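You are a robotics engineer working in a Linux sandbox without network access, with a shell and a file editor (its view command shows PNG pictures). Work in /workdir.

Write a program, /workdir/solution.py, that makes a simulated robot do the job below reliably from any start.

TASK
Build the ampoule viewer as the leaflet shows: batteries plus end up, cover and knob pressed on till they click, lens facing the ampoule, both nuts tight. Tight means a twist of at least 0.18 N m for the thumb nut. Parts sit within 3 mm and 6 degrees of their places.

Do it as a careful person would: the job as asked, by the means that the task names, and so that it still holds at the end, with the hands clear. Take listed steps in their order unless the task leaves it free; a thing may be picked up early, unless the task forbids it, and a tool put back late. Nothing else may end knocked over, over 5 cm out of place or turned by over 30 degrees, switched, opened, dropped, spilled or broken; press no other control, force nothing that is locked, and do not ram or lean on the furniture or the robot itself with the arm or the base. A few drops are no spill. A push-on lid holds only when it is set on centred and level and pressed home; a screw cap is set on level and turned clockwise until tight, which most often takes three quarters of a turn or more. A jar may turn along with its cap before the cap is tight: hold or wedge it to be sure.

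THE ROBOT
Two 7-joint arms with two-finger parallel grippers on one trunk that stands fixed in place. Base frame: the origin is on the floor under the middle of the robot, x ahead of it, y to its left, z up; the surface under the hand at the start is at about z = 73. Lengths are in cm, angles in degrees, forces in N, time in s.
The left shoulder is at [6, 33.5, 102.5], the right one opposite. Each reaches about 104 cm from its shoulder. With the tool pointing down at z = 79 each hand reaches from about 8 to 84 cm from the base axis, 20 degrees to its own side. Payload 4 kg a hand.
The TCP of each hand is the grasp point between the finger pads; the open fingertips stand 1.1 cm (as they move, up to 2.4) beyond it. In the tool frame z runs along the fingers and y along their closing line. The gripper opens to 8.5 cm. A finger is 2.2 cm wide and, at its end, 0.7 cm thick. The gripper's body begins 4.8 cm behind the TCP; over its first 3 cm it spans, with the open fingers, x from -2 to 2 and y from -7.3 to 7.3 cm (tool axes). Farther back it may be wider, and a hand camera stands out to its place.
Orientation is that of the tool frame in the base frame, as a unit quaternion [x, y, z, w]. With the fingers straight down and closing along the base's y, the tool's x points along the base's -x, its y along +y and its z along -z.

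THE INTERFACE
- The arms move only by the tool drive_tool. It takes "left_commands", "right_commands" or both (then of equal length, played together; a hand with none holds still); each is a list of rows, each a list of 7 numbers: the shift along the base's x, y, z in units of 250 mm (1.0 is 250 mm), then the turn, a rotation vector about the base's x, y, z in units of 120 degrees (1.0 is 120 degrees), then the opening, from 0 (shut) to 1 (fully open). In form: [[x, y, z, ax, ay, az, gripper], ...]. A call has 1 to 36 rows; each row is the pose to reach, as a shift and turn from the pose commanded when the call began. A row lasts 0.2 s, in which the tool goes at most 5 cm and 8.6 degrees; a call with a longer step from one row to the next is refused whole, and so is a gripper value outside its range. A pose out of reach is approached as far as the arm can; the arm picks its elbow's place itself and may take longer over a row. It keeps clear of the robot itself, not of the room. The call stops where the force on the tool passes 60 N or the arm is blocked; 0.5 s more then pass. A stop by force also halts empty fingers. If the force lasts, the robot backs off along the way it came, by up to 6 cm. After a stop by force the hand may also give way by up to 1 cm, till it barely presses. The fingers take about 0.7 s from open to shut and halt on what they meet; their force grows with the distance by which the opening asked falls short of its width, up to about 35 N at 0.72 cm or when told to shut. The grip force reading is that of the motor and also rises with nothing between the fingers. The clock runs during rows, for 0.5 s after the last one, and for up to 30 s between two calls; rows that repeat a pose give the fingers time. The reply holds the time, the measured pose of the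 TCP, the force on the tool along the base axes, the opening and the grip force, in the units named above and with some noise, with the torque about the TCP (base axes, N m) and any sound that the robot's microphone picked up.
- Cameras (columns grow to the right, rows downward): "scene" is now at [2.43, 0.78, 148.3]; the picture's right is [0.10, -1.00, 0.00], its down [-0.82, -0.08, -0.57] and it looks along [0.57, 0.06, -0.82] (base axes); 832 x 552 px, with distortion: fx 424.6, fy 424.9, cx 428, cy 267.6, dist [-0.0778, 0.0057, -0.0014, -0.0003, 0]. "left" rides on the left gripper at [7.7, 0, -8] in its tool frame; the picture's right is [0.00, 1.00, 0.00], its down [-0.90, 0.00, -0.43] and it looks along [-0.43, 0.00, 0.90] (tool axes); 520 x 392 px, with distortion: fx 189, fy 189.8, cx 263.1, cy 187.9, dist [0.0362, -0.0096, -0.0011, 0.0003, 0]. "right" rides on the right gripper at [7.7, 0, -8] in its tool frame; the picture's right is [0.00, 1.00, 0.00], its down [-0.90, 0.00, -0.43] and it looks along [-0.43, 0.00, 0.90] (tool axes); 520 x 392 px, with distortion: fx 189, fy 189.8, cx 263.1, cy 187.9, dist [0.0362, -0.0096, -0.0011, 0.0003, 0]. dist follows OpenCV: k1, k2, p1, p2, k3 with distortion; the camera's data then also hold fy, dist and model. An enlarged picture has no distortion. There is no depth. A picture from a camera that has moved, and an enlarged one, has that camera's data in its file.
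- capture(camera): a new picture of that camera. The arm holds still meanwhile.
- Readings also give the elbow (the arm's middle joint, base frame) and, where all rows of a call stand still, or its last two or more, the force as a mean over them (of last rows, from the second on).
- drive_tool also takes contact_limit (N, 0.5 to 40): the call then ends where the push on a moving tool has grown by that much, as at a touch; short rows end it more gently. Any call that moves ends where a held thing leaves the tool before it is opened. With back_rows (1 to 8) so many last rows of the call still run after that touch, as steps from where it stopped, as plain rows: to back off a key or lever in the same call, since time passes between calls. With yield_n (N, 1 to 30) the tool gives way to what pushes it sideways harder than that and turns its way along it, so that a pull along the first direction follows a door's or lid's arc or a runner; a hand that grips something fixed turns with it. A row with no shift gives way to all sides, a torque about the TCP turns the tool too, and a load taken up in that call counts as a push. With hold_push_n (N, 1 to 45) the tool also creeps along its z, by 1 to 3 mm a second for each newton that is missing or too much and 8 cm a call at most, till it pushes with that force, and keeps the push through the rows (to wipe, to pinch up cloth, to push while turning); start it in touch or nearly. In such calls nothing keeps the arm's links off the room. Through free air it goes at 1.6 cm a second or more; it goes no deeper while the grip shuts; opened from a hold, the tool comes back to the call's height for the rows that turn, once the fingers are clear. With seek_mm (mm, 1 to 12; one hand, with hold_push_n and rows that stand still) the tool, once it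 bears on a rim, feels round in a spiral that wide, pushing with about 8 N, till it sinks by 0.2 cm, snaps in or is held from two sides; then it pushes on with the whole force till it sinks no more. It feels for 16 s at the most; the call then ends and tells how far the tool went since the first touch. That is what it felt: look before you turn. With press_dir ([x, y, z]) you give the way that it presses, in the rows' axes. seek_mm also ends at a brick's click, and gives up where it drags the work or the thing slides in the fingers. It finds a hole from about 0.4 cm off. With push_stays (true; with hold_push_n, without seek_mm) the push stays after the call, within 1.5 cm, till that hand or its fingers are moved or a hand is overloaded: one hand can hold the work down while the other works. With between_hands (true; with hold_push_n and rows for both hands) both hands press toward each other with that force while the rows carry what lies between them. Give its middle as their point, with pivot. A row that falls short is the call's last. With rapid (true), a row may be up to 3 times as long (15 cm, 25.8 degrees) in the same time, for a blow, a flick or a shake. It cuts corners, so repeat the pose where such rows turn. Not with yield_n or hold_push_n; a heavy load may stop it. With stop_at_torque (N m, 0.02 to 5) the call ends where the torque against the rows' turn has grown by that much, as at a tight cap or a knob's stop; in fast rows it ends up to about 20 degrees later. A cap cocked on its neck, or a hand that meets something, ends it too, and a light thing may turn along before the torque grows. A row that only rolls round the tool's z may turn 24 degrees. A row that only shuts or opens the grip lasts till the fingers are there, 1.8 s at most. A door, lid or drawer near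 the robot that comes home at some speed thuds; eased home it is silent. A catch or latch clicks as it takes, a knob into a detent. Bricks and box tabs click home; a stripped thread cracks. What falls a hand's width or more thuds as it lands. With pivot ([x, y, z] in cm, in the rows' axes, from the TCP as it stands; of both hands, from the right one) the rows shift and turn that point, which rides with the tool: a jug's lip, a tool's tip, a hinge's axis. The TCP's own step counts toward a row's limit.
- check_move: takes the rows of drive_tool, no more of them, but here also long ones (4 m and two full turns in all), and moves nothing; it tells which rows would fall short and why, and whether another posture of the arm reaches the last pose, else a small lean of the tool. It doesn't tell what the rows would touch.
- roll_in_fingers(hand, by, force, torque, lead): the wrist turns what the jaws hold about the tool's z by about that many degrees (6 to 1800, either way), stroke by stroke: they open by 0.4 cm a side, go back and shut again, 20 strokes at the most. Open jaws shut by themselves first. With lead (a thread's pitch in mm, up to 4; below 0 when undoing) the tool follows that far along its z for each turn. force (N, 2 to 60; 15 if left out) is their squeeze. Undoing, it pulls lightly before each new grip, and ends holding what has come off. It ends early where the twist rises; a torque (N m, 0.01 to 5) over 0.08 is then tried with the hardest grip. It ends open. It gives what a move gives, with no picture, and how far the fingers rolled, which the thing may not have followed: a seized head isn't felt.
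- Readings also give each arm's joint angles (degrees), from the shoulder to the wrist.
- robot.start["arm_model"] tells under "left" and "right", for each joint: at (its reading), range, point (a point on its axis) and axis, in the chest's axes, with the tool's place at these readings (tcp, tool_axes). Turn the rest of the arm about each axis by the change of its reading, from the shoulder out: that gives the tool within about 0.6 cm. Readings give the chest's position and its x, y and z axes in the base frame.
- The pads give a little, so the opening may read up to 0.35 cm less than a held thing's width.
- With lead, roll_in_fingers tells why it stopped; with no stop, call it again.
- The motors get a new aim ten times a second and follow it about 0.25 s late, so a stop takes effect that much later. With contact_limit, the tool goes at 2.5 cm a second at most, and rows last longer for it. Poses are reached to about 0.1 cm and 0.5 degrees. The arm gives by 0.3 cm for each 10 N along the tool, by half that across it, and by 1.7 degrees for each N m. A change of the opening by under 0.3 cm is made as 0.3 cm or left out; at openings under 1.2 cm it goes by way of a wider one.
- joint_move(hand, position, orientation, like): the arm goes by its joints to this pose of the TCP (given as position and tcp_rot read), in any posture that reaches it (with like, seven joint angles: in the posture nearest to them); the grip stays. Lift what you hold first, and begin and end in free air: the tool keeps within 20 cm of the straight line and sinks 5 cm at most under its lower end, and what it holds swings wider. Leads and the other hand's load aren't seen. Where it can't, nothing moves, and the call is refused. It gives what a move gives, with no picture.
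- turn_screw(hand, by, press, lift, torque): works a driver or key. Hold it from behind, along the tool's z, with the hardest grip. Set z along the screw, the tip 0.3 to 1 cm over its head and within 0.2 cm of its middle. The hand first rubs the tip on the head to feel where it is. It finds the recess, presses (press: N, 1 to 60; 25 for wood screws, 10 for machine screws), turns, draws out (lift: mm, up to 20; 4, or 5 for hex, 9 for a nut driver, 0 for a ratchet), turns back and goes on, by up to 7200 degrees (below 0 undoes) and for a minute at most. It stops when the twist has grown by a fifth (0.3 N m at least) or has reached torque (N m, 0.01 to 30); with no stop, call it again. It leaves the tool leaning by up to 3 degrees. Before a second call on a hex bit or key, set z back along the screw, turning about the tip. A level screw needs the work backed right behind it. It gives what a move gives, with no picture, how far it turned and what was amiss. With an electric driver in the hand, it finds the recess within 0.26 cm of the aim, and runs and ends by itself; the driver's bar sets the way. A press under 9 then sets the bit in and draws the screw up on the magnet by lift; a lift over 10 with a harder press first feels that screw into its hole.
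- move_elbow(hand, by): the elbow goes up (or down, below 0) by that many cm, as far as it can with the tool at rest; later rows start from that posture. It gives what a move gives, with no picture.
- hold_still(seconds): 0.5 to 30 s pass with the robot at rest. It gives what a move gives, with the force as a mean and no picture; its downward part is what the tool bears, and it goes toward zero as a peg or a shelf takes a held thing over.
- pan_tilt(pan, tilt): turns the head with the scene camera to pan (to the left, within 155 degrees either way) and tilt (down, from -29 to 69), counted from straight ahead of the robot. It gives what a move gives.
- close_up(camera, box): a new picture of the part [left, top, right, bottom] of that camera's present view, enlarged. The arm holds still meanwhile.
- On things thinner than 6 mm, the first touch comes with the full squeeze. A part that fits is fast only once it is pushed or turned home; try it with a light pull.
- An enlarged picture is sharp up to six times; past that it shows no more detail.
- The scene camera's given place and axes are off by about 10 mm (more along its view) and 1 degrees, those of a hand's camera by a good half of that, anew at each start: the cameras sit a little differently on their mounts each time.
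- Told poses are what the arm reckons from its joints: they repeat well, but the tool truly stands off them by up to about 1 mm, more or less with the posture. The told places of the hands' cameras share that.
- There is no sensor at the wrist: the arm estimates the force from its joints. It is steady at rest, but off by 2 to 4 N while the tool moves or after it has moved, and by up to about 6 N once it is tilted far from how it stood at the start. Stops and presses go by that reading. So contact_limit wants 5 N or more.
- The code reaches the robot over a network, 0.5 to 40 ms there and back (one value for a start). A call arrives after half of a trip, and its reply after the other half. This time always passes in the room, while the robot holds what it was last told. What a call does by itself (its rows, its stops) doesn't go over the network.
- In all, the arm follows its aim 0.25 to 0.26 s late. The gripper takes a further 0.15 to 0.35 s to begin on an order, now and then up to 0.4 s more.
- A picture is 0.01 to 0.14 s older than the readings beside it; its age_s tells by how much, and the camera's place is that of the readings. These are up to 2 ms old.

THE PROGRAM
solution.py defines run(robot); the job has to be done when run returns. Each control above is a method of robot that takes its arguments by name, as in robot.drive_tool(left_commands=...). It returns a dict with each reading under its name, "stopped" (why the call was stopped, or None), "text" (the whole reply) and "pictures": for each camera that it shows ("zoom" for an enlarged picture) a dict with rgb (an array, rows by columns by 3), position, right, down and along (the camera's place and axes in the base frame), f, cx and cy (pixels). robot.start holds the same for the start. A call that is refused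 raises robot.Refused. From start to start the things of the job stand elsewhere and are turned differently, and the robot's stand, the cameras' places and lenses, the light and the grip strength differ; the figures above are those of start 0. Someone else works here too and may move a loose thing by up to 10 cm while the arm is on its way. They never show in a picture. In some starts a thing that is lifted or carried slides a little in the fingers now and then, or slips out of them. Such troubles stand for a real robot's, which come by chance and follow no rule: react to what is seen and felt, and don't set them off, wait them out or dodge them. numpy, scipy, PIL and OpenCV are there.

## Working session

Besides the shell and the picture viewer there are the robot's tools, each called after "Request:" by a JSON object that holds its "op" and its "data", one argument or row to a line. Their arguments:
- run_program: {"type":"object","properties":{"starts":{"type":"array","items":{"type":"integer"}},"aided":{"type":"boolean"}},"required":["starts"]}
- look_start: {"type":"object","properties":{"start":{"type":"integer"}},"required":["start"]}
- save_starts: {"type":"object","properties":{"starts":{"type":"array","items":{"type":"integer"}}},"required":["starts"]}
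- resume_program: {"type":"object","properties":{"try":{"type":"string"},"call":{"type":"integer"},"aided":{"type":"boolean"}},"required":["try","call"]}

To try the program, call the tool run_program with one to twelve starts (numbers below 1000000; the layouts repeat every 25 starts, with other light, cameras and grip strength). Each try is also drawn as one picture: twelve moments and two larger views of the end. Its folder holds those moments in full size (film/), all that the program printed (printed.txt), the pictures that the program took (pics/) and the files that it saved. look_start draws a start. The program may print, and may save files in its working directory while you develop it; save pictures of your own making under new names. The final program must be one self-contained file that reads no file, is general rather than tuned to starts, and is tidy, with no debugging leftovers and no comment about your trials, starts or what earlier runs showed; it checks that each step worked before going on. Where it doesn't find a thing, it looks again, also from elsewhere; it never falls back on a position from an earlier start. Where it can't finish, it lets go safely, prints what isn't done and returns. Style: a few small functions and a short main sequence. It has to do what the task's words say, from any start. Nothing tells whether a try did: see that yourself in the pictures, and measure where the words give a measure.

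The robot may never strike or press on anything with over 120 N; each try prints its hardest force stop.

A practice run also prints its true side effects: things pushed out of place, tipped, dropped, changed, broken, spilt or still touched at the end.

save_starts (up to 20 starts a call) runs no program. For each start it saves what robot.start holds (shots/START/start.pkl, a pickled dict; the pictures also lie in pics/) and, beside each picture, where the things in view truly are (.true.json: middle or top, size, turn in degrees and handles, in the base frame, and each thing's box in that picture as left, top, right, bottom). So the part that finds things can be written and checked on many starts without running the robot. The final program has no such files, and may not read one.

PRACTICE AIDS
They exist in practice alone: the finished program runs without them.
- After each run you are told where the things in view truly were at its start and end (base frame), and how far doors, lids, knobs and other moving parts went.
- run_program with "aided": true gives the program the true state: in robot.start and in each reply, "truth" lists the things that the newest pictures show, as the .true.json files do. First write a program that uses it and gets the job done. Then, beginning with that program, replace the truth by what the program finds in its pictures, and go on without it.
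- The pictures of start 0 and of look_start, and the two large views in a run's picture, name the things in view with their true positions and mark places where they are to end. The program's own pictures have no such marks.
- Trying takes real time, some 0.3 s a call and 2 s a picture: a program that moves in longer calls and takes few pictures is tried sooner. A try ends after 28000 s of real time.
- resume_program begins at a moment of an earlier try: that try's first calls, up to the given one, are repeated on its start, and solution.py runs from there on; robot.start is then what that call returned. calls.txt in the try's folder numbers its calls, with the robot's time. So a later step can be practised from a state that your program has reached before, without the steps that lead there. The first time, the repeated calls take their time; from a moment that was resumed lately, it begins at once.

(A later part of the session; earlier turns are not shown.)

```bash
cd /workdir; cat src/e_bench.py src/f_plan.py
```

```text
# ---------------------------------------------------------------- the bench and what is known of it

LEAFLETS = [turned(box(1, width, 0, 26, x=23.4, y=y), pitch=15) for y, width in ((0, 48), (62, 40), (-62, 40))]


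class Bench:
    def __init__(self, robot):
        self.robot, self.arms = robot, [Arm(robot, 'left'), Arm(robot, 'right')]
        self.lens, self.fix, self.table = robot.start['pictures']['scene'], np.eye(4), None
        self.base, self.fitted, self.loose, self.disproved, self.racks = None, [], [], [], []

    def obstacles(self, but=None):
        return solids(thing for thing in [self.base, *self.fitted, *self.loose] if thing is not but) + self.racks

    def places(self, x, y, radius, gap):
        """Places on the table or the plate, before the leaflets."""
        places = grid(radius, gap) + [x, y, TABLE]
        places[distance(self.base.shape[0], places + [0, 0, 0.8]) < -0.5, 2] = PLATE
        local = apply(inv(self.base.pose), places)
        return places[(local[:, 0] < 18.5) | (np.abs(local[:, 1]) > 24)]

    def tiles(self):
        """The table round the base, patch by patch: the corners of the room above it, and its places."""
        middles = [self.base.place[:2] + (x, y) for x in (11, -19) for y in (0, -32, 32)]
        return [(corners([box(34, 36, TABLE, TABLE + 8, x=x, y=y)]), self.places(x, y, 17, 0.5)) for x, y in middles]

    def make_way(self, arm=None):
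        for other in self.arms:
            if other is not arm:
                other.park()

    def overview(self):
        self.make_way()
        self.lens = self.robot.capture(camera='scene')['pictures']['scene']
        self.table = table_colour(self.lens)
        return View(self.lens, self.fix, self.table)

    def close_view(self, points):
        return View(zoom(self.robot, 'scene', View(self.lens, self.fix).pose, self.lens, points), self.fix, self.table)

    def find_base(self):
        view = self.overview()
        found = [thing for y in (-15, 20) for thing in search(view, 'base', grid(18, 0.75) + [58, y, TABLE], most=1)]
        self.base = max(found, key=lambda thing: thing.rating, default=None)
        LOG('base', [(SHOW(t.pose), round(float(t.rating), 2)) for t in found])  #DBG
        if not found or self.base.rating < 0.4:
            raise Trouble('the base is not to be seen')

    def calibrate(self):
        """Find how each camera sits on its mount, from its views of the base."""
        scene = self.close_view(corners(self.base.shape, 2))
        depths = [frame(*k * (self.base.place - scene.eye)) @ self.base.pose for k in np.linspace(-0.045, 0.045, 7)]
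        fits = [fit([scene], BASE, T, [1, 1, 1, 1.5, 1.5, 2], 0.4) for T in depths]
        seen = scene.back @ max(fits, key=lambda T: agreement([scene], placed(BASE, T)))
        LOG('scene fits', [round(float(agreement([scene], placed(BASE, T))), 2) for T in fits])  #DBG
        for arm in self.arms:
            views = []
            self.make_way(arm)
            for yaw, y in ((15, 8), (15, -6), (100, -6), (185, 8)):
                arm.travel(arm.leaned(self.base.pose @ frame(-3, y * arm.side, 21, yaw * arm.side) @ tool(2, 0, 0)))
                views.append(arm.look(corners(self.base.shape[:1], 1.5)))
            arm.fix, arm.base = mount_of(views, self.base.pose)
            self.base.pose = arm.base
            LOG('calib', arm.name, SHOW(arm.fix), SHOW(arm.base), [round(float(agreement([v], self.base.shape)), 2) for v in views])  #DBG
            if agreement(views, self.base.shape) < 0.5:
                raise Trouble(f'the {arm.name} hand does not see the base clearly')
        scene.mount(inv(scene.told) @ self.base.pose @ inv(seen))
        fit([scene], BASE, self.base.pose, np.zeros(6), 0.1, fix_spreads=[1, 1, 1.5, 1, 1, 1])
        self.fix = inv(scene.told) @ scene.pose
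        LOG('scene fix', SHOW(self.fix))  #DBG

    def survey(self):
        """Find the loose things anew from the head; those that it cannot see now are remembered."""
        wide, (x, y, _) = self.overview(), self.base.place
        close = [(self.close_view(room), places) for room, places in self.tiles()]
        known = [self.base, *self.fitted]
        found = discover([(wide, self.places(x + 5, y + k, 25, 0.75)) for k in (-30, 0, 30)], known, ['bar'], self.disproved)
        found += discover(close, known + found, [name for name in KINDS if name != 'bar'], self.disproved)
        unseen = [thing for thing in self.loose if not any(map(thing.overlaps, found))]
        self.loose = []
        for thing in sorted(found + unseen, key=lambda thing: -thing.rating * (0.6 if thing in unseen else 1)):
            if sum(other.name == thing.name for other in known + self.loose) < thing.kind.count:
                self.loose.append(thing)
        LOG('survey', '; '.join('%s%s %.1f,%.1f,%.1f %d r%d' % (t.name, '?' * (t in unseen), *t.place, yaw_of(t.pose), 100 * t.rating) for t in self.loose))  #DBG

    def sweep(self, name):
        """Look for a thing with the hands' cameras, from two sides, till one shows it."""
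        for yaw in (35, 200):
            for room, places in self.tiles():
                x, y, _ = room.mean(0)
                arm = self.arms[int(y < 0)]
                self.make_way(arm)
                arm.travel(arm.leaned(tool(min(x, TURNING), y, 103, yaw * arm.side)))
                found = discover([(arm.look(room), places)], [self.base, *self.fitted, *self.loose], [name])
                LOG('sweep', name, x, y, [(SHOW(t.pose), round(float(t.rating), 2)) for t in found])  #DBG
                self.loose += [thing for thing in found if thing.rating > 0.45]
                if self.named(name):
                    return

    def named(self, name):
        return [thing for thing in self.loose if thing.name == name]

    def find(self, name):
        if not self.named(name):
            self.survey()
        if not self.named(name):
            self.sweep(name)
        if not self.named(name):
            raise Trouble(f'no {name} is to be seen')
        return self.named(name)


def mount_of(views, base):
    """The correction of a hand camera's mount and the base's frame, from views of the base from several sides."""
    seen = [view.back @ fit([view], BASE, snap(view, BASE, base, 4, (-3, -1, 1, 3)), [1, 1, 0.7, 1, 1, 2], 0.8) for view in views]

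    def misses(x):
        each = [step_of(inv(base @ frame(*x[6:8], 0, x[8])) @ view.told @ nudge(x[:6]) @ T) for view, T in zip(views, seen)]
        return np.r_[np.ravel(np.array(each) * [1, 1, 1, 15, 15, 15]), x[:6] * [0.05, 0.05, 0.05, 3, 3, 3]]

    x = least_squares(misses, np.zeros(9), loss='soft_l1', f_scale=0.1).x
    for view in views:
        view.mount(nudge(x[:6]))
    base = fit(views, BASE, base @ frame(*x[6:8], 0, x[8]), [1, 1, 0.1, 0.1, 0.1, 2], 0.3, fix_spreads=[0.5] * 3 + [0.6] * 3)
    return inv(views[0].told) @ views[0].pose, base


# ---------------------------------------------------------------- choosing a hold

# The tool's turn about the part; the width between the pads; the pads' height on it; how far the tips go past that.
GRIPS = {
    'post': [(0, 1.98, 9.9, 1.3), (90, 2.38, 9.9, 1.3)],
    'black panel': [(0, 0.3, 9.4, 1.3)],
    'white panel': [(0, 0.3, 9.4, 1.3)],
    'battery': [(0, 2.58, 4.2, 0.6)],
    'cover': [(0, 4.18, 1.7, 1.0)],
    'knob': [(0, 2.16, 1.2, 0.6)],
    'cup': [(0, 3.18, 1.9, 0.9)],
    'stalk': [(0, 1.2, 3.0, 0.9)],
    'ampoule': [(0, 1.6, 3.1, 0.8)],
    'lens': [(0, 1.0, 5.6, 1.0), (90, 4.95, 4.02, 0.9)],
    'bar': [(0, 5.0, 0.95, 0.65), (180, 5.0, 0.95, 0.65)],
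    'nut': [(0, 2.52, 0.95, 0.6)],
}
PLAY = 1.5      # how much wider than a part the fingers open

Hold = namedtuple('Hold', 'cost arm grasp width pick put')


def grasps(name, leans):
    for yaw, width, height, depth in GRIPS[name]:
        for lean in leans:
            back = tip_length(width) - depth + 1.1 * np.tan(np.radians(abs(lean)))
            yield abs(lean) / 8, width, frame(z=height) @ tool(0, 0, 0, yaw, lean) @ frame(z=-back)


def stance(arm, kind, pose, grasp, opening, rise, obstacles):
    """The cost and the part's frame for the best of the like ways in which an arm can hold a part at a pose."""
    best = np.inf, pose
    for turn in range(0, 360, kind.period or 15):
        part = pose @ frame(yaw=turn)
        T, high = part @ grasp, frame(z=rise) @ part @ grasp
        if arm.reaches(T) and arm.reaches(high):
            gaps = clearances(apply(T, hand_points(opening)), obstacles)
            unseen = hidden(obstacles, (high @ MOUNT)[:3, 3], apply(pose, grid(0.6, 0.6) + [0, 0, rise / 2]), 0).mean()
            cost = 2 * (np.maximum(1.5 - gaps, 0) ** 2).sum() + 3 * unseen + abs(arm.twist(T) - 100) / 300
            if gaps.min() > 0.12 and cost < best[0]:
                best = cost, part
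    return best


def plan(bench, thing, goal, rise, leans, arms):
    """The best hold by which an arm can take a thing and lower it, from a height, to a goal."""
    obstacles = bench.obstacles(but=thing) + placed(LEAFLETS, bench.base.pose @ frame(z=TABLE - PLATE))
    best = Hold(np.inf, *[None] * 5)
    for cost, width, grasp in grasps(thing.name, leans):
        for arm in arms:
            if cost < best.cost:
                taking, pick = stance(arm, thing.kind, thing.pose, grasp, width + PLAY, HOVER, obstacles + placed(thing.stand, thing.pose))
                if cost + taking < best.cost:
                    putting, put = stance(arm, thing.kind, goal, grasp, width + 1, rise, obstacles)
                    best = min(best, Hold(cost + taking + putting, arm, grasp, width, pick, put), key=lambda hold: hold.cost)
    return best if best.arm else None
```

```bash
cd /workdir; cat src/g_job.py; cat build.py hook.py l.sh
```

```text
# ---------------------------------------------------------------- taking a part

HOVER = 6.0     # above the grip, where the hand looks at a part before it takes it
HIGH = 10.0     # above this height the hand has room to look from the side
LEANS = (0, 10, -10, 20, -20, 30)


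def inspect(bench, arm, thing):
    """Find a thing again from close by, and measure it."""
    others = bench.obstacles(but=thing)
    view = arm.look(corners(placed(thing.kind.shape, thing.pose), 2))
    found = search(view, thing.name, bench.places(*thing.place[:2], 2.5, 0.25), others, 2, bool(thing.stand))
    lean = 2 * bool(thing.stand and thing.name != 'post')
    was = thing.pose  #DBG
    for option in (thing, *found):
        option.pose = fit([view], thing.kind.shape, option.pose, [0.2, 0.2, 0.03, lean, lean, 3 * bool(thing.kind.period)],
                          0.3, others + placed(thing.stand, option.pose))
        option.rating = rate(view, option, others) * (1.1 if option is thing else 1)
    best = max((thing, *found), key=lambda option: option.rating)
    LOG('inspect', thing.name, SHOW(was), '->', SHOW(best.pose), best.rating, [round(float(o.rating), 2) for o in (thing, *found)])  #DBG
    thing.pose, thing.rating = best.pose, best.rating
    KEEP(view, thing.shape, 'inspect ' + thing.name)  #DBG
    if best.rating < SURE:
        bench.loose.remove(thing)
        bench.disproved.append(thing)
        raise Trouble(f'the {thing.name} is not where it was seen')


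def approach(bench, thing, hold):
    """Bring the hand over a thing and look; the hold as it fits what is seen, or none if the thing stands elsewhere."""
    arm = hold.arm
    LOG('plan', thing.name, arm.name, 'cost', hold.cost, 'w', hold.width, SHOW(hold.pick @ hold.grasp), SHOW(hold.put @ hold.grasp))  #DBG
    bench.make_way(arm)
    arm.asked = hold.width + PLAY
    arm.travel(arm.aside(frame(z=HOVER) @ hold.pick @ hold.grasp, 4 * (corners(thing.shape)[:, 2].max() > TABLE + HIGH)))
    inspect(bench, arm, thing)
    pick = min((thing.pose @ frame(yaw=turn) for turn in range(0, 360, thing.kind.period or 1)),
               key=lambda T: norm(step_of(inv(T) @ hold.pick)[3:]))
    change = step_of(inv(hold.pick) @ pick)
    return hold._replace(pick=pick) if norm(change[:3]) < 0.9 and norm(change[3:]) < 0.35 else None


def take(bench, thing, hold):
    arm, T = hold.arm, hold.pick @ hold.grasp
    arm.go(frame(z=HOVER - 1) @ T, frame(z=3.5) @ T)
    arm.feel(T)
    if arm.short_of(T) > 0.35:
        raise Trouble(f'the fingers met something at the {thing.name}')
    arm.grip(max(hold.width - (0.4 if thing.name == 'ampoule' else 0.9), 0))
    LOG('gripped', thing.name, round(arm.opening - hold.width, 2), arm.reply[arm.name + '_finger_force'], SHOW(inv(arm.pose) @ T))  #DBG
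    if abs(arm.opening - hold.width) > min(0.3, hold.width / 2):
        raise Trouble(f'the fingers missed the {thing.name}')
    arm.carry(thing, nudge(step_of(inv(arm.pose) @ T) * [1, 0, 1, 0, 1, 0]) @ inv(hold.grasp))
    bench.loose.remove(thing)
    bench.racks += placed(thing.stand, thing.pose)
    thing.pose = hold.pick
    arm.go(frame(z=3) @ arm.pose, pace=1)


def fetch(bench, choose):
    """Take a thing by the hold that `choose` gives, choosing anew if the thing turns out to stand elsewhere."""
    for _ in range(4):
        thing, hold = choose()
        hold = approach(bench, thing, hold)
        if hold:
            take(bench, thing, hold)
            return hold
    raise Trouble(f'the {thing.name} is hard to make out')


def release(arm):
    arm.grip(arm.opening + 1)
    arm.thing = None
    arm.go(frame(z=4.5) @ arm.pose, pace=1.5)


# ---------------------------------------------------------------- setting it down

SEATED = 0.22       # a part that rests higher than this has not gone home


def measure_hold(bench, arm):
    """See where the held part sits between the pads; it may have slid."""
    seen, _ = outline(placed(arm.load, arm.pose), (arm.pose @ MOUNT)[:3, 3], 0.5, placed(hand_shape(arm.opening, False), arm.pose))
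    views, others = [arm.look(np.vstack([seen - 0.8, seen + 0.8]))], bench.obstacles()
    firm = fit(views, arm.load, arm.pose, [0.1, 0.03, 0.02, 0.5, 0.3, 0.5], 0.25, others)
    slid = fit(views, arm.load, arm.pose, [0.5, 0.03, 0.5, 0.5, 8, 0.5], 0.8, others)
    scores = [agreement(views, placed(arm.load, T), others) for T in (firm, slid)]
    T = slid if scores[1] > scores[0] + 0.08 else firm
    LOG('hold', arm.thing.name, 'firm', SHOW(inv(arm.pose) @ firm), 'slid', SHOW(inv(arm.pose) @ slid), np.round(scores, 2), 'SLID' * (T is slid))  #DBG
    KEEP(views[0], placed(arm.load, T), 'hold ' + arm.thing.name)  #DBG
    arm.carry(arm.thing, inv(arm.pose) @ T @ arm.held)


def sight(bench, arm, step, goal):
    """From above the goal on the base: the frame of the seat as the hand's camera sees it."""
    seat, high = arm.base @ goal, goal[2, 3] + step.entry > HIGH
    arm.travel(arm.aside(frame(z=step.entry + (3 if high else 4.5)) @ seat @ inv(arm.held), 4.5 * high))
    measure_hold(bench, arm)
    sites = apply(inv(goal), [goal[:3, 3] + [0, y, step.entry] for y in step.sites])
    built = placed([piece for thing in [bench.base, *bench.fitted] for piece in thing.shape], inv(bench.base.pose @ goal))
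    near = sorted(built, key=lambda piece: norm(piece.at[:3, 3] - sites).min())
    hosts = [piece._replace(drawn=piece.drawn and distance(piece, sites).min() < 2.5) for piece in near]
    views = [arm.look(apply(seat, site + grid(2.5, 5))) for site in sites]
    seen = fit(views, hosts, seat, [0.15, 0.15, 0.03, 0.03, 0.03, 0.3], 0.3, placed(arm.load, arm.pose))
    LOG('seat', step.name, SHOW(inv(seat) @ seen), [round(float(agreement([v], placed(hosts, seen), placed(arm.load, arm.pose))), 2) for v in views])  #DBG
    for k, v in enumerate(views): KEEP(v, placed(hosts + [p._replace(drawn=False) for p in placed(arm.load, inv(seen) @ arm.pose)], seen), f'seat {step.name}', k)  #DBG
    return seen


def lower(arm, seat, entry):
    """Let the held part down, slowly where it may touch; tells whether it came to rest on its seat."""
    def gap():
        return (arm.pose @ arm.held - seat)[2, 3]

    for height in (1.6, 0.9, 0.35):
        arm.go(frame(z=entry + height) @ seat @ inv(arm.held), pace=0.7)
        LOG('  aim error', SHOW(inv(seat) @ arm.pose @ arm.held))  #DBG
    for level, pace in ((entry - 0.6, 0.15), (1.0, 0.5), (-0.7, 0.15)):
        if level < gap() and arm.feel(frame(z=level - gap()) @ arm.pose, 8, pace):
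            break
    if SEATED < gap() < entry - 0.5:
        LOG('  stuck at', SHOW(inv(seat) @ arm.pose @ arm.held))  #DBG
        arm.feel(frame(z=-0.7 - gap()) @ arm.pose, 12, 0.15)
    LOG('stopped', arm.thing.name, SHOW(inv(seat) @ arm.pose @ arm.held))  #DBG
    return gap() < SEATED


def free_spots(bench, thing, yaw):
    """Frames on the bare table before the base at which a thing would stand clear, the best first."""
    view, middle = bench.overview(), bench.base.place - [22, 0, PLATE - TABLE]
    points = np.vstack([skin(piece, 1.5) for piece in placed(thing.kind.shape[:1], frame(yaw=yaw))]) * [1, 1, 0]
    spots = grid(10, 2) * [1, 2.5, 1] + middle
    bare = colour_score(view, grid(3, 1), np.full(49, 'table'), spots)
    room = np.min([distance(piece, spots[:, None] + points + [0, 0, 1]).min(1) for piece in bench.obstacles(but=thing)], 0)
    merit = np.minimum(room, 7) * bare - 0.08 * norm(spots - middle)
    return [frame(*spots[k], yaw) for k in np.argsort(-merit)[:6] if room[k] > 2]


def set_down(bench, arm, pose):
    """Stand the held thing at a pose on the table or in its rack."""
    thing = arm.thing
    arm.travel(frame(z=4.5) @ pose @ inv(arm.held))
    measure_hold(bench, arm)
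    lower(arm, pose, 0.5 + 3 * bool(thing.stand))
    release(arm)
    thing.pose = pose
    bench.loose.append(thing)


def set_aside(bench, thing, yaw=0):
    """Move a thing to a free spot that both arms reach."""
    def choose():
        for hold in filter(None, (plan(bench, thing, spot, 4.5, LEANS, bench.arms) for spot in spots)):
            return thing, hold
        raise Trouble(f'no hand can take the {thing.name}')

    spots = free_spots(bench, thing, yaw) if 'panel' not in thing.name else []
    hold = fetch(bench, choose)
    thing.stand = []
    set_down(bench, hold.arm, hold.put)


# ---------------------------------------------------------------- the job

# A part's frame on the base; how far above that it is clear of what takes it; where along the rods the two meet.
Step = namedtuple('Step', 'name seat entry sites', defaults=[(0,)])
STEPS = [
    Step('post', frame(0, -PITCH, -0.4, 90), 13.8),
    Step('post', frame(0, 0, -0.4, 90), 12.7),
    Step('post', frame(0, PITCH, -0.4, 90), 13.8),
    Step('black panel', frame(0, PITCH / 2, 0, 90), 10.8, (-PITCH / 2, PITCH / 2)),
    Step('white panel', frame(0, -PITCH / 2, 0, 90), 10.8, (-PITCH / 2, PITCH / 2)),
    Step('battery', frame(-9, 10.3, 0.2), 3.4),
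    Step('battery', frame(-9, 7.3, 0.2), 3.4),
    Step('knob', frame(-9, -9.5, 0.3), 1.0),
    Step('cover', frame(-9, 8.8, 2.95, 90), 2.3),
    Step('stalk', frame(-9.8, 0, 0), 1.15),
    Step('cup', frame(-5.2, 0, 0), 0.6),
    Step('ampoule', frame(-5.2, 0, 1.1), 1.7),
    Step('lens', frame(-9.8, 0, 2.8, 90), 1.2),
    Step('bar', frame(-0.7, 0, 10.8, -90), 2.6, (-PITCH, PITCH)),
    Step('nut', frame(0, PITCH, 13.0), 0.4),
    Step('nut', frame(0, -PITCH, 13.0), 0.4),
]
THREAD = 0.6        # how far a nut runs down its rod
TIGHT = 0.28        # N m

# Where a part is tried next if it does not go in as aimed.
PROBES = [frame(x, y, 0, yaw) for x, y, yaw in (
    (0, 0, 0), (0, 0.1, 0), (0, -0.1, 0), (0.1, 0, 0), (-0.1, 0, 0), (0, 0, 0.8), (0, 0, -0.8),
    (0.13, 0.13, 0), (-0.13, -0.13, 0), (0.13, -0.13, 0), (-0.13, 0.13, 0), (0, 0.22, 0), (0, -0.22, 0), (0.22, 0, 0), (-0.22, 0, 0))]


def insert(bench, arm, step, goal):
    for probe in PROBES:
        seat = sight(bench, arm, step, goal) @ probe
        arm.clicked = False
        if lower(arm, seat, step.entry):
            return
        arm.go(frame(z=step.entry + 1.5 - (arm.pose @ arm.held - seat)[2, 3]) @ arm.pose, pace=1)
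    raise Trouble(f'the {step.name} does not go home')


def press(arm):
    """Push down harder and harder; tells whether it clicked."""
    for force in (16, 26, 36):
        if not arm.clicked:
            arm.feel(frame(z=-2.2) @ arm.pose, force, 0.12)
            LOG('pressed', force, arm.clicked, arm.pose[2, 3])  #DBG
    return arm.clicked


def snap_on(arm):
    """Press the held part on till it clicks: in the grip, and failing that with the shut fingertips."""
    top = arm.pose @ arm.held @ frame(z=corners(arm.thing.kind.shape)[:, 2].max())
    clicked = press(arm)
    release(arm)
    if not clicked:
        arm.grip(0)
        arm.go(frame(*top[:3, 3] + [0, 0, 0.8] - apply(arm.pose, [0, 0, tip_length(0)])) @ arm.pose, pace=1)
        clicked = press(arm)
        arm.go(frame(z=3) @ arm.pose)
    if not clicked:
        raise Trouble('it does not click')


def tighten(arm):
    """Run the held nut down its rod till it withstands the twist twice running."""
    stops = 0
    for _ in range(8):
        reply = arm.read(arm.robot.roll_in_fingers(hand=arm.name, by=1800, force=15, torque=TIGHT, lead=1.0))
        stops = stops + 1 if 'torque' in (reply['stopped'] or '') else 0
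        if stops >= 2 and abs(reply['fingers rolled']) < 25:
            return release(arm)
    release(arm)
    raise Trouble('the nut does not get tight')


def verify(bench, arm, thing, goal):
    """Look whether a part stands at its goal, and count it as fitted."""
    seat = arm.base @ goal
    others = placed(solids([bench.base, *bench.fitted]), arm.base @ inv(bench.base.pose))
    view = arm.look(corners(placed(thing.kind.shape, seat), 1))
    thing.stand, thing.pose = [], fit([view], thing.kind.shape, seat, [0.08, 0.08, 0.08, 0.5, 0.5, 2 * bool(thing.kind.period)], 0.3, others)
    LOG('SEATED', thing.name, SHOW(inv(seat) @ thing.pose), 'rate', rate(view, thing, others), agreement([view], thing.shape, others), colour_score(view, *surface(view, thing.shape, others), np.zeros((1, 3)))[0])  #DBG
    KEEP(view, thing.shape, 'seated ' + thing.name)  #DBG
    thing.pose = bench.base.pose @ goal
    bench.fitted.append(thing)


def install(bench, step):
    def best():
        options = [(thing, plan(bench, thing, bench.base.pose @ step.seat, step.entry + 3, leans, bench.arms))
                   for thing in bench.find(step.name)]
        return min(options, key=lambda option: (option[1].cost if option[1] else 1e3) + 30 * max(0.55 - option[0].rating, 0))

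    def choose():
        thing, hold = best()
        if not hold:
            set_aside(bench, thing, yaw_of(bench.base.pose @ step.seat))
            thing, hold = best()
        if not hold:
            raise Trouble(f'no hand can bring the {step.name} to its place')
        return thing, hold

    leans = (0,) if step.name == 'nut' else LEANS
    for thing in [thing for thing in bench.loose if thing.place[2] > PLATE - 0.3 and thing.name in GRIPS]:
        set_aside(bench, thing)
    hold = fetch(bench, choose)
    arm, thing, goal = hold.arm, hold.arm.thing, inv(bench.base.pose) @ hold.put
    insert(bench, arm, step, goal)
    {'knob': snap_on, 'cover': snap_on, 'nut': tighten}.get(step.name, release)(arm)
    verify(bench, arm, thing, goal @ frame(z=-THREAD * (step.name == 'nut')))


def let_go(bench):
    """After a mishap: put back what a hand still holds, and take the hands away."""
    for arm in bench.arms:
        if arm.thing and arm.opening > arm.asked + 0.12:
            set_down(bench, arm, arm.thing.pose)
        elif arm.thing or arm.asked < arm.opening - 0.12:
            release(arm)
    bench.make_way()


def run(robot):
    bench = Bench(robot)
    bench.find_base()
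    bench.calibrate()
    bench.survey()
    for step in STEPS:
        for attempt in range(4):
            try:
                install(bench, step)
                break
            except Trouble as trouble:
                LOG('TROUBLE', trouble)  #DBG
                for arm in bench.arms: arm.short_of(tool(24, 56 * arm.side, 104)) > 5 and robot.capture(camera=arm.name)  #DBG
                let_go(bench)
                bench.survey()
        else:
            break
        if step.name == 'white panel':
            bench.survey()
    bench.overview()
    bench.close_view(corners(bench.base.shape, 2))
import glob,sys
src=''.join(open(f).read() for f in sorted(glob.glob('/workdir/src/*.py')))
if sys.argv[1:]==['final']:
    src=''.join(l for l in src.splitlines(True) if '#DBG' not in l)
else:
    src+=''.join(open(f).read() for f in sys.argv[1:])+open('/workdir/hook.py').read()
open('/workdir/solution.py','w').write(src)
compile(src,'solution.py','exec')


import time as _time, pickle as _pickle, traceback as _tb
np.set_printoptions(precision=3, suppress=True, linewidth=200)
_N = [0]
def LOG(*a):
    with open('log.txt', 'a') as f:
        print(f'[{_N[0]}]', *[round(float(x), 3) if isinstance(x, (float, np.floating)) else x for x in a], file=f)
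def SHOW(T):
    e = Rotation.from_matrix(T[:3, :3]).as_euler('ZYX', degrees=True)
    return '(%.2f %.2f %.2f | %.1f %.1f %.1f)' % (*T[:3, 3], *e)
_K = [0]
def KEEP(view, shape, text, k=''):
    im = np.ascontiguousarray(view.rgb.astype(np.uint8)[:, :, ::-1])
    P, D = outline(shape, view.eye, 7 / view.scale(shape[0].at[:3, 3]), view.blockers)
    for u in view.project(P):
        if abs(u).max() < 5000: cv2.circle(im, tuple(np.round(u * 16).astype(int).tolist()), 10, (255, 0, 255), -1, cv2.LINE_AA, 4)
    cv2.putText(im, f'{_N[0]} {text}', (3, 16), 0, .6, (0, 0, 255), 2, cv2.LINE_AA)
    cv2.imwrite(f'k{_N[0]:03d}{k}_{text.replace(" ", "_")}.jpg', im)
    _pickle.dump(dict(told=view.told, pose=view.pose, f=view.f, centre=view.centre, rgb=view.rgb.astype(np.uint8), table=view.table, blockers=[tuple(p) for p in view.blockers], shape=[tuple(p) for p in shape]), open(f'k{_N[0]:03d}{k}.pkl', 'wb'))
class _Spy:
    def __init__(s, r): s._r = r; s.start = r.start; s.Refused = r.Refused; s.truth = r.start.get('truth')
    def __getattr__(s, n):
        def f(**k):
            t = _time.time(); r = getattr(s._r, n)(**k); _N[0] += 1
            if 'truth' in r: s.truth = r['truth']
            if n not in ('close_up', 'capture'):
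                h = k.get('hand') or ('left' if 'left_commands' in k else 'right')
                rows = k.get(h + '_commands')
                std = ('time_s', 'left', 'right', 'chest', 'head')
                extra = ' / '.join(l for l in r.get('text', '').split('\n') if not l.startswith(std))
                LOG('  .', n[:5], h[0], {a: b for a, b in k.items() if 'commands' not in a and a != 'hand'} or '', f'{len(rows)}r' if rows else '', 't', r.get('time_s'), r.get(h + '_position'), 'F', r.get(h + '_wrist_force'), 'w', r.get(h + '_width'), r.get(h + '_finger_force'), 'j7', r.get(h + '_joint angles', [0])[-1], extra)
            return r
        return f
_run = run
def run(robot):
    t = _time.time()
    try:
        _run(_Spy(robot))
    except Exception:
        LOG(_tb.format_exc()[-700:])
    finally:
        LOG('real time', _time.time() - t, 'cpu', _time.process_time())
#!/bin/bash
# l.sh run [all]: the log without (or with) the robot's calls
for f in /workdir/runs/$1*/log.txt; do echo "== $f"; if [ -z "$2" ]; then grep -v "  \. " $f | cut -c1-${W:-230}; else cut -c1-${W:-260} $f; fi; done
```

```bash
cd /workdir; cat x1.py; cat t12.py t13.py; cat dev.py; ls runs; W=220 ./l.sh 015 all | head -40
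```

```text
def run(robot):
    bench = Bench(robot)
    for arm in bench.arms:
        spot = tool(26, 70 * arm.side, 104, 110 * arm.side)
        arm.travel(spot)
        LOG(arm.reply[arm.name + '_joint angles'])
        arm.read(robot.joint_move(hand=arm.name, position=spot[:3, 3].tolist(), orientation=Rotation.from_matrix(spot[:3, :3]).as_quat().tolist(), like=[-65, 15, -10, 90, 5, 75, 125]))
        LOG(arm.reply[arm.name + '_joint angles'])
    bench.lens = robot.capture(camera='scene')['pictures']['scene']
    arm = bench.arms[1]
    for yaw in (-90, -180):
        arm.asked = 4
        arm.travel(frame(38, 0, 100, 0, 45) @ tool(0, 0, 0, yaw))
        v = View(zoom(robot._r, 'scene', View(bench.lens).pose, bench.lens, corners(placed([box(16,16,-17,3)], arm.pose))), table=bench.table)
        KEEP(v, placed(hand_shape(4), arm.pose), 'hand')
        LOG(arm.pose.tolist())
exec(open('/workdir/dev.py').read())
sets=[(s,data(s)[0],data(s)[7]) for s in [0,2,3,4,5,6,7,8,9,10]]
for d in sorted(glob.glob('/workdir/runs/01[13]_*')):
    P=pics(d.split('/')[-1]);sets.append((d[-10:],pic(P[0]),pic(P[1])))
for s,w,p in sets:
    tab=table_colour(w);v=View(p,table=tab)
    b=max([th for y in (-15,20) for th in search(View(w,table=tab),'base',grid(18,.75)+[58,y,73],most=1)],key=lambda t:t.rating)
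    t=time.time();o=[]
    for k in np.linspace(-.045,.045,7):
        T=frame(*(k*(b.place-v.eye)))@b.pose
        T=fit([v],BASE,snap(v,BASE,T,1.5,(-2,-1,0,1,2),.15),[1,1,1,1.5,1.5,2],.3);o.append((agreement([v],placed(BASE,T)),T))
    a,T=max(o,key=lambda a:a[0]);T=fit([v],BASE,snap(v,BASE,T,.6,(0,),.1),[1,1,1,1.5,1.5,2],.2)
    print(s,round(b.rating,2),np.round([q[0] for q in o],2),round(agreement([v],placed(BASE,T)),2),SHOW(T),round(time.time()-t,1))
exec(open('/workdir/dev.py').read())
v,sh=kept('013_start9',50)
T=frame(39.8,23.5,73.8,79)
T=fit([v],POST,T,[.2,.2,.03,0,0,3],.3);th=Thing('post',T);print(SHOW(T),rate(v,th,[]))
z=np.zeros((1,3))
print(colour_score(v,*surface(v,th.shape,[],6),z),edge_score(v,th.shape,z,.3),edge_score(v,th.shape,z,.15),edge_score(v,th.shape,z,.06))
for n in ('pale','steel'):
    P,N=surface(v,th.shape,[],6);print(n,sample(v.mask(n),v.project(P[N==n])[None]))
pl=grid(2.5,.25)+[39.87,23.43,73]
for t in search(v,'post',pl,[],4): print(SHOW(t.pose),t.rating)
mid=np.r_[pl.mean(0)[:2],73]
for tol in (.3,.15):
  for turn in np.arange(0,180,15):
    sc=likeness(v,Thing('post',frame(*mid+[0,0,.8],turn)).shape,pl-mid,tol);print(tol,turn,sc.max().round(2),pl[sc.argmax()][:2],end=' | ')
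  print()
import json,glob,os,sys,pickle,time
import numpy as np, cv2
np.set_printoptions(precision=3,suppress=True,linewidth=200)
exec(compile(''.join(open(f).read() for f in sorted(glob.glob('/workdir/src/*.py'))),'/workdir/all_src.py','exec'))
open('/workdir/all_src.py','w').write(''.join(open(f).read() for f in sorted(glob.glob('/workdir/src/*.py'))))
def pic(path):
    p=json.load(open(path[:-4]+'.json')); p['rgb']=cv2.imread(path)[:,:,::-1].copy(); return p
def rp(run,n):
    return pic(glob.glob(f'/workdir/runs/{run:03d}_*/pics/{n:03d}_*.png')[0])
def draw(view,shapes,up=1,others=(),gap=None):
    im=cv2.resize(view.rgb.astype(np.uint8),None,fx=up,fy=up,interpolation=cv2.INTER_CUBIC)
    for sh in shapes:
        P,D=outline(sh,view.eye,gap or 6/up/view.scale(sh[0].at[:3,3]),[*view.blockers,*others])
        for u in (view.project(P)+.5)*up-.5:
            if abs(u).max()<5000: cv2.circle(im,tuple(np.round(u*16).astype(int).tolist()),12,(255,0,255),-1,cv2.LINE_AA,4)
    return im
def sheet(ims,out,cols=3,scale=1):
    h=max(i.shape[0] for i in ims);w=max(i.shape[1] for i in ims)
    M=np.zeros((h*((len(ims)+cols-1)//cols),w*cols,3),np.uint8)
    for k,i in enumerate(ims): M[k//cols*h:k//cols*h+i.shape[0],k%cols*w:k%cols*w+i.shape[1]]=i
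    if scale!=1: M=cv2.resize(M,None,fx=scale,fy=scale,interpolation=cv2.INTER_AREA)
    cv2.imwrite(out,M[:,:,::-1])
def label(im,t):
    im=np.ascontiguousarray(im); cv2.putText(im,t,(3,14),0,.5,(255,0,0),1,cv2.LINE_AA); return im
def ortho(view,z,x0,x1,y0,y1,k=40,T=np.eye(4)):
    X,Y=np.meshgrid(np.arange(x1,x0,-1/k),np.arange(y1,y0,-1/k),indexing='ij')
    return sample(view.rgb,view.project(apply(T,np.stack([X,Y,0*X+z],-1)))).astype(np.uint8)
def dimfit(views,make,dims,T,free,spreads,reach=.15,fix_spreads=None,pose_sd=0,iters=8,others=()):
    """fit dimensions too; views may get own small shifts (pose_sd) grouped by place"""
    dims=dict(dims);K=len(free)
    groups={}
    for v in views: groups.setdefault(tuple(np.round(v.told[:3,3]/2)),[]).append(v)
    G=list(groups.values());N=12+K+6*len(G)
    fix=inv(views[0].told)@views[0].pose; own=np.zeros((len(G),6)); told={id(v):v.told.copy() for v in views}
    d2r=np.array([1,1,1]+[np.pi/180]*3)
    sig=np.r_[np.array(spreads)*d2r,(np.zeros(6) if fix_spreads is None else np.array(fix_spreads)*d2r),[.3]*K,np.tile([pose_sd]*3+[pose_sd/60]*3,len(G))]
    st=np.maximum(sig,1e-6)**-2;T0=T.copy()
    for span in [*np.geomspace(reach,.05,iters),.05,.05]:
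        H=np.diag(st);b=-st*np.r_[step_of(inv(T0)@T),step_of(fix)*(fix_spreads is not None),np.zeros(K),own.ravel()]
        sh=placed(make(dims),T);pert=[placed(make({**dims,k:dims[k]+.001}),T) for k in free];res=[]
        for gi,g in enumerate(G):
          for v in g:
            for i,pc in enumerate(sh):
                if not pc.drawn: continue
                P,L,e,w=edge_gaps(v,[pc],span,placed([q._replace(half=q.half-[.06,.06,.06]) for j,q in enumerate(sh) if j!=i],np.eye(4))+list(others))
                if not len(P): continue
                loc=apply(inv(pc.at),P)/np.maximum(pc.half,1e-9)*(pc.half>0)
                J=np.zeros((len(P),N));J[:,:6]=rows_for(T,P,L);J[:,6:12]=-rows_for(v.pose,P,L)
                for k in range(K):
                    q=pert[k][i];J[:,12+k]=((apply(q.at,loc*q.half)-P)*L).sum(1)/.001
                J[:,12+K+6*gi:18+K+6*gi]=J[:,6:12]
                H+=.25*(J.T*w)@J;b+=.25*(J.T*w)@e;res.append(np.c_[e,w])
        s=np.linalg.solve(H,b);T=T@nudge(s[:6])
        if fix_spreads is not None: fix=fix@nudge(s[6:12])
        for k,n in enumerate(free): dims[n]+=s[12+k]
        own+=s[12+K:].reshape(-1,6)
        for gi,g in enumerate(G):
            for v in g: v.mount(fix@nudge(own[gi]))
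    r=np.vstack(res);sd=np.sqrt(np.diag(np.linalg.inv(H)))
    print('rms px',np.sqrt((r[:,0]**2*r[:,1]).sum()/r[:,1].sum()).round(3),'mean w',r[:,1].mean().round(2))
    print({n:(round(dims[n],3),round(sd[12+k],3)) for k,n in enumerate(free)}.__repr__().replace('np.float64','').replace('((','(').replace('), (',' ±').replace('))',')'))
    return dims,T,fix,own
def handeye(V,shape,T):
    from scipy.optimize import least_squares
    seen=[]
    for v in V:
        t=snap(v,shape,T,3,(-2,0,2)); t=fit([v],shape,t,[1,1,.7,1,1,2],.8); seen.append(v.back@t)
    def res(x):
        return np.concatenate([step_of(inv(T@frame(*x[6:8],0,x[8]))@v.told@nudge(x[:6])@s)*[1,1,1,15,15,15] for v,s in zip(V,seen)]+[x[:6]*[.05,.05,.05,3,3,3]])
    r=least_squares(res,np.zeros(9),loss='soft_l1',f_scale=.1);x=r.x
    for v in V: v.mount(nudge(x[:6]))
    return T@frame(*x[6:8],0,x[8])
NAMES={'dimmer knob':'knob','thumb nut':'nut','white panel':'white panel','lamp bar':'bar','spinner cup':'cup','test ampoule':'ampoule','grooved post':'post','battery cover':'cover','lens stalk':'stalk','black panel':'black panel','battery':'battery','magnifying lens':'lens','parts holder':'holder'}
def truth(s):
    out=[]
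    for f in sorted(glob.glob(f'/workdir/shots/{s}/pics/*.true.json')):
        for t in json.load(open(f))['things']:
            T=frame(*t['centre'][:2],t['foot_top_z'][0],t['yaw']);n=NAMES[t['name']]
            if n in KINDS and not any(n==m and norm((T-U)[:3,3])<.3 for m,U in out): out.append((n,T))
    return out
def pics(d):
    d=glob.glob('/workdir/runs/'+d)[0]
    return [f for f in sorted(glob.glob(d+'/pics/*.png'),key=lambda f:int(f.split('/')[-1].split('_')[0])) if '/000_' not in f]
def data(s):
    L=pics(f'00[78]_start{s}'); return [pic(f) for f in L]
def startpic(s,cam): return pic(glob.glob(f'/workdir/runs/00[78]_start{s}/pics/000_{cam}.png')[0])
def SHOW(T):
    e = Rotation.from_matrix(T[:3, :3]).as_euler('ZYX', degrees=True)
    return '(%.2f %.2f %.2f | %.1f %.1f %.1f)' % (*T[:3, 3], *e)
def LOG(*a): print(*a)
def crop(view,shapes,size=150,margin=1.0):
    px=view.project(corners(shapes[0],margin));c=(px.min(0)+px.max(0))/2;h=(px.max(0)-px.min(0)).max()/2
    v=View.__new__(View);v.__dict__.update(view.__dict__);k=size/2/h
    v.rgb=cv2.warpAffine(view.rgb,np.array([[k,0,size/2-k*c[0]],[0,k,size/2-k*c[1]]]),(size,size),flags=cv2.INTER_CUBIC).clip(0,255)
    v.f=view.f*k;v.centre=(view.centre-c)*k+size/2;v.size=np.array([size,size]);return draw(v,shapes)
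def kept(run,n):
    d=pickle.load(open(glob.glob(f'/workdir/runs/{run}*/k{n:03d}.pkl')[0],'rb'));T=d['told']
    v=View(dict(right=T[:3,0],down=T[:3,1],along=T[:3,2],position=T[:3,3],f=d['f'],cx=d['centre'][0],cy=d['centre'][1],rgb=d['rgb']),inv(T)@d['pose'],d['table'],4)
    v.blockers=[Piece(*p) for p in d['blockers']];return v,[Piece(*p) for p in d['shape']]
002_start0
003_start1
004_start1
005_start1
006_start1
007_start0
007_start2
007_start8
008_start10
008_start3
008_start4
008_start5
008_start6
008_start7
008_start8
008_start9
009_start1
010_start1
011_start0
011_start1
011_start4
012_start0
013_start1
013_start27
013_start4
013_start9
014_start27
015_start27
== /workdir/runs/015_start27/log.txt
[1]   . drive l  16r t 3.9 [25.98, 70.01, 103.98] F [0.6, -1.2, 1.0] w 8.52 0.0 j7 89.1 
[1] [68.1, -44.3, 86.1, 90.1, 44.2, 92.8, 89.1]
[2]   . joint l {'position': [26.0, 70.0, 104.0], 'orientation': [0.8191520442889917, -0.5735764363510462, -5.015859645267624e-17, -3.512142734218271e-17], 'like': [-65, 15, -10, 90, 5, 75, 125]}  t 10.6 [25.96, 70.01, 1
[2] [-66.6, 16.4, -6.4, 88.4, 2.0, 75.4, 130.1]
[3]   . drive r  18r t 14.9 [25.97, -70.02, 103.97] F [0.8, -0.9, -1.0] w 8.52 0.1 j7 134.8 
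[3] [-54.5, 16.0, 9.9, 88.8, -2.8, 75.5, 134.8]
[4]   . joint r {'position': [26.0, -70.0, 104.0], 'orientation': [0.8191520442889917, 0.5735764363510462, -5.015859645267624e-17, 3.512142734218271e-17], 'like': [-65, 15, -10, 90, 5, 75, 125]}  t 16.3 [25.98, -70.02, 1
[4] [-67.6, 16.5, -7.7, 88.3, 2.2, 75.4, 129.8]
[6]   . drive r  22r t 21.4 [38.0, 0.03, 99.95] F [-0.8, -2.0, 1.8] w 4.0 0.0 j7 40.8 
[6] [[0.003603987705808026, 0.7070601528667264, -0.7071442225605025, 38.0], [0.9999749792578045, -0.006852680872443201, -0.0017554552724208805, 0.03], [-0.006087046161267706, -0.707120202647995, -0.7070671586745411, 99.9
[7]   . drive r  13r t 24.6 [38.03, -0.05, 100.03] F [0.9, -0.8, 1.3] w 4.0 0.0 j7 -38.1 
[7] [[0.7080647113486933, -0.0007642285043227924, -0.7061471379942603, 38.03], [0.0007642285043227924, -0.9999979994018211, 0.0018485527172624615, -0.05], [-0.7061471379942603, -0.0018485527172624615, -0.7080627107505144
[7] real time 30.038 cpu 0.636
```

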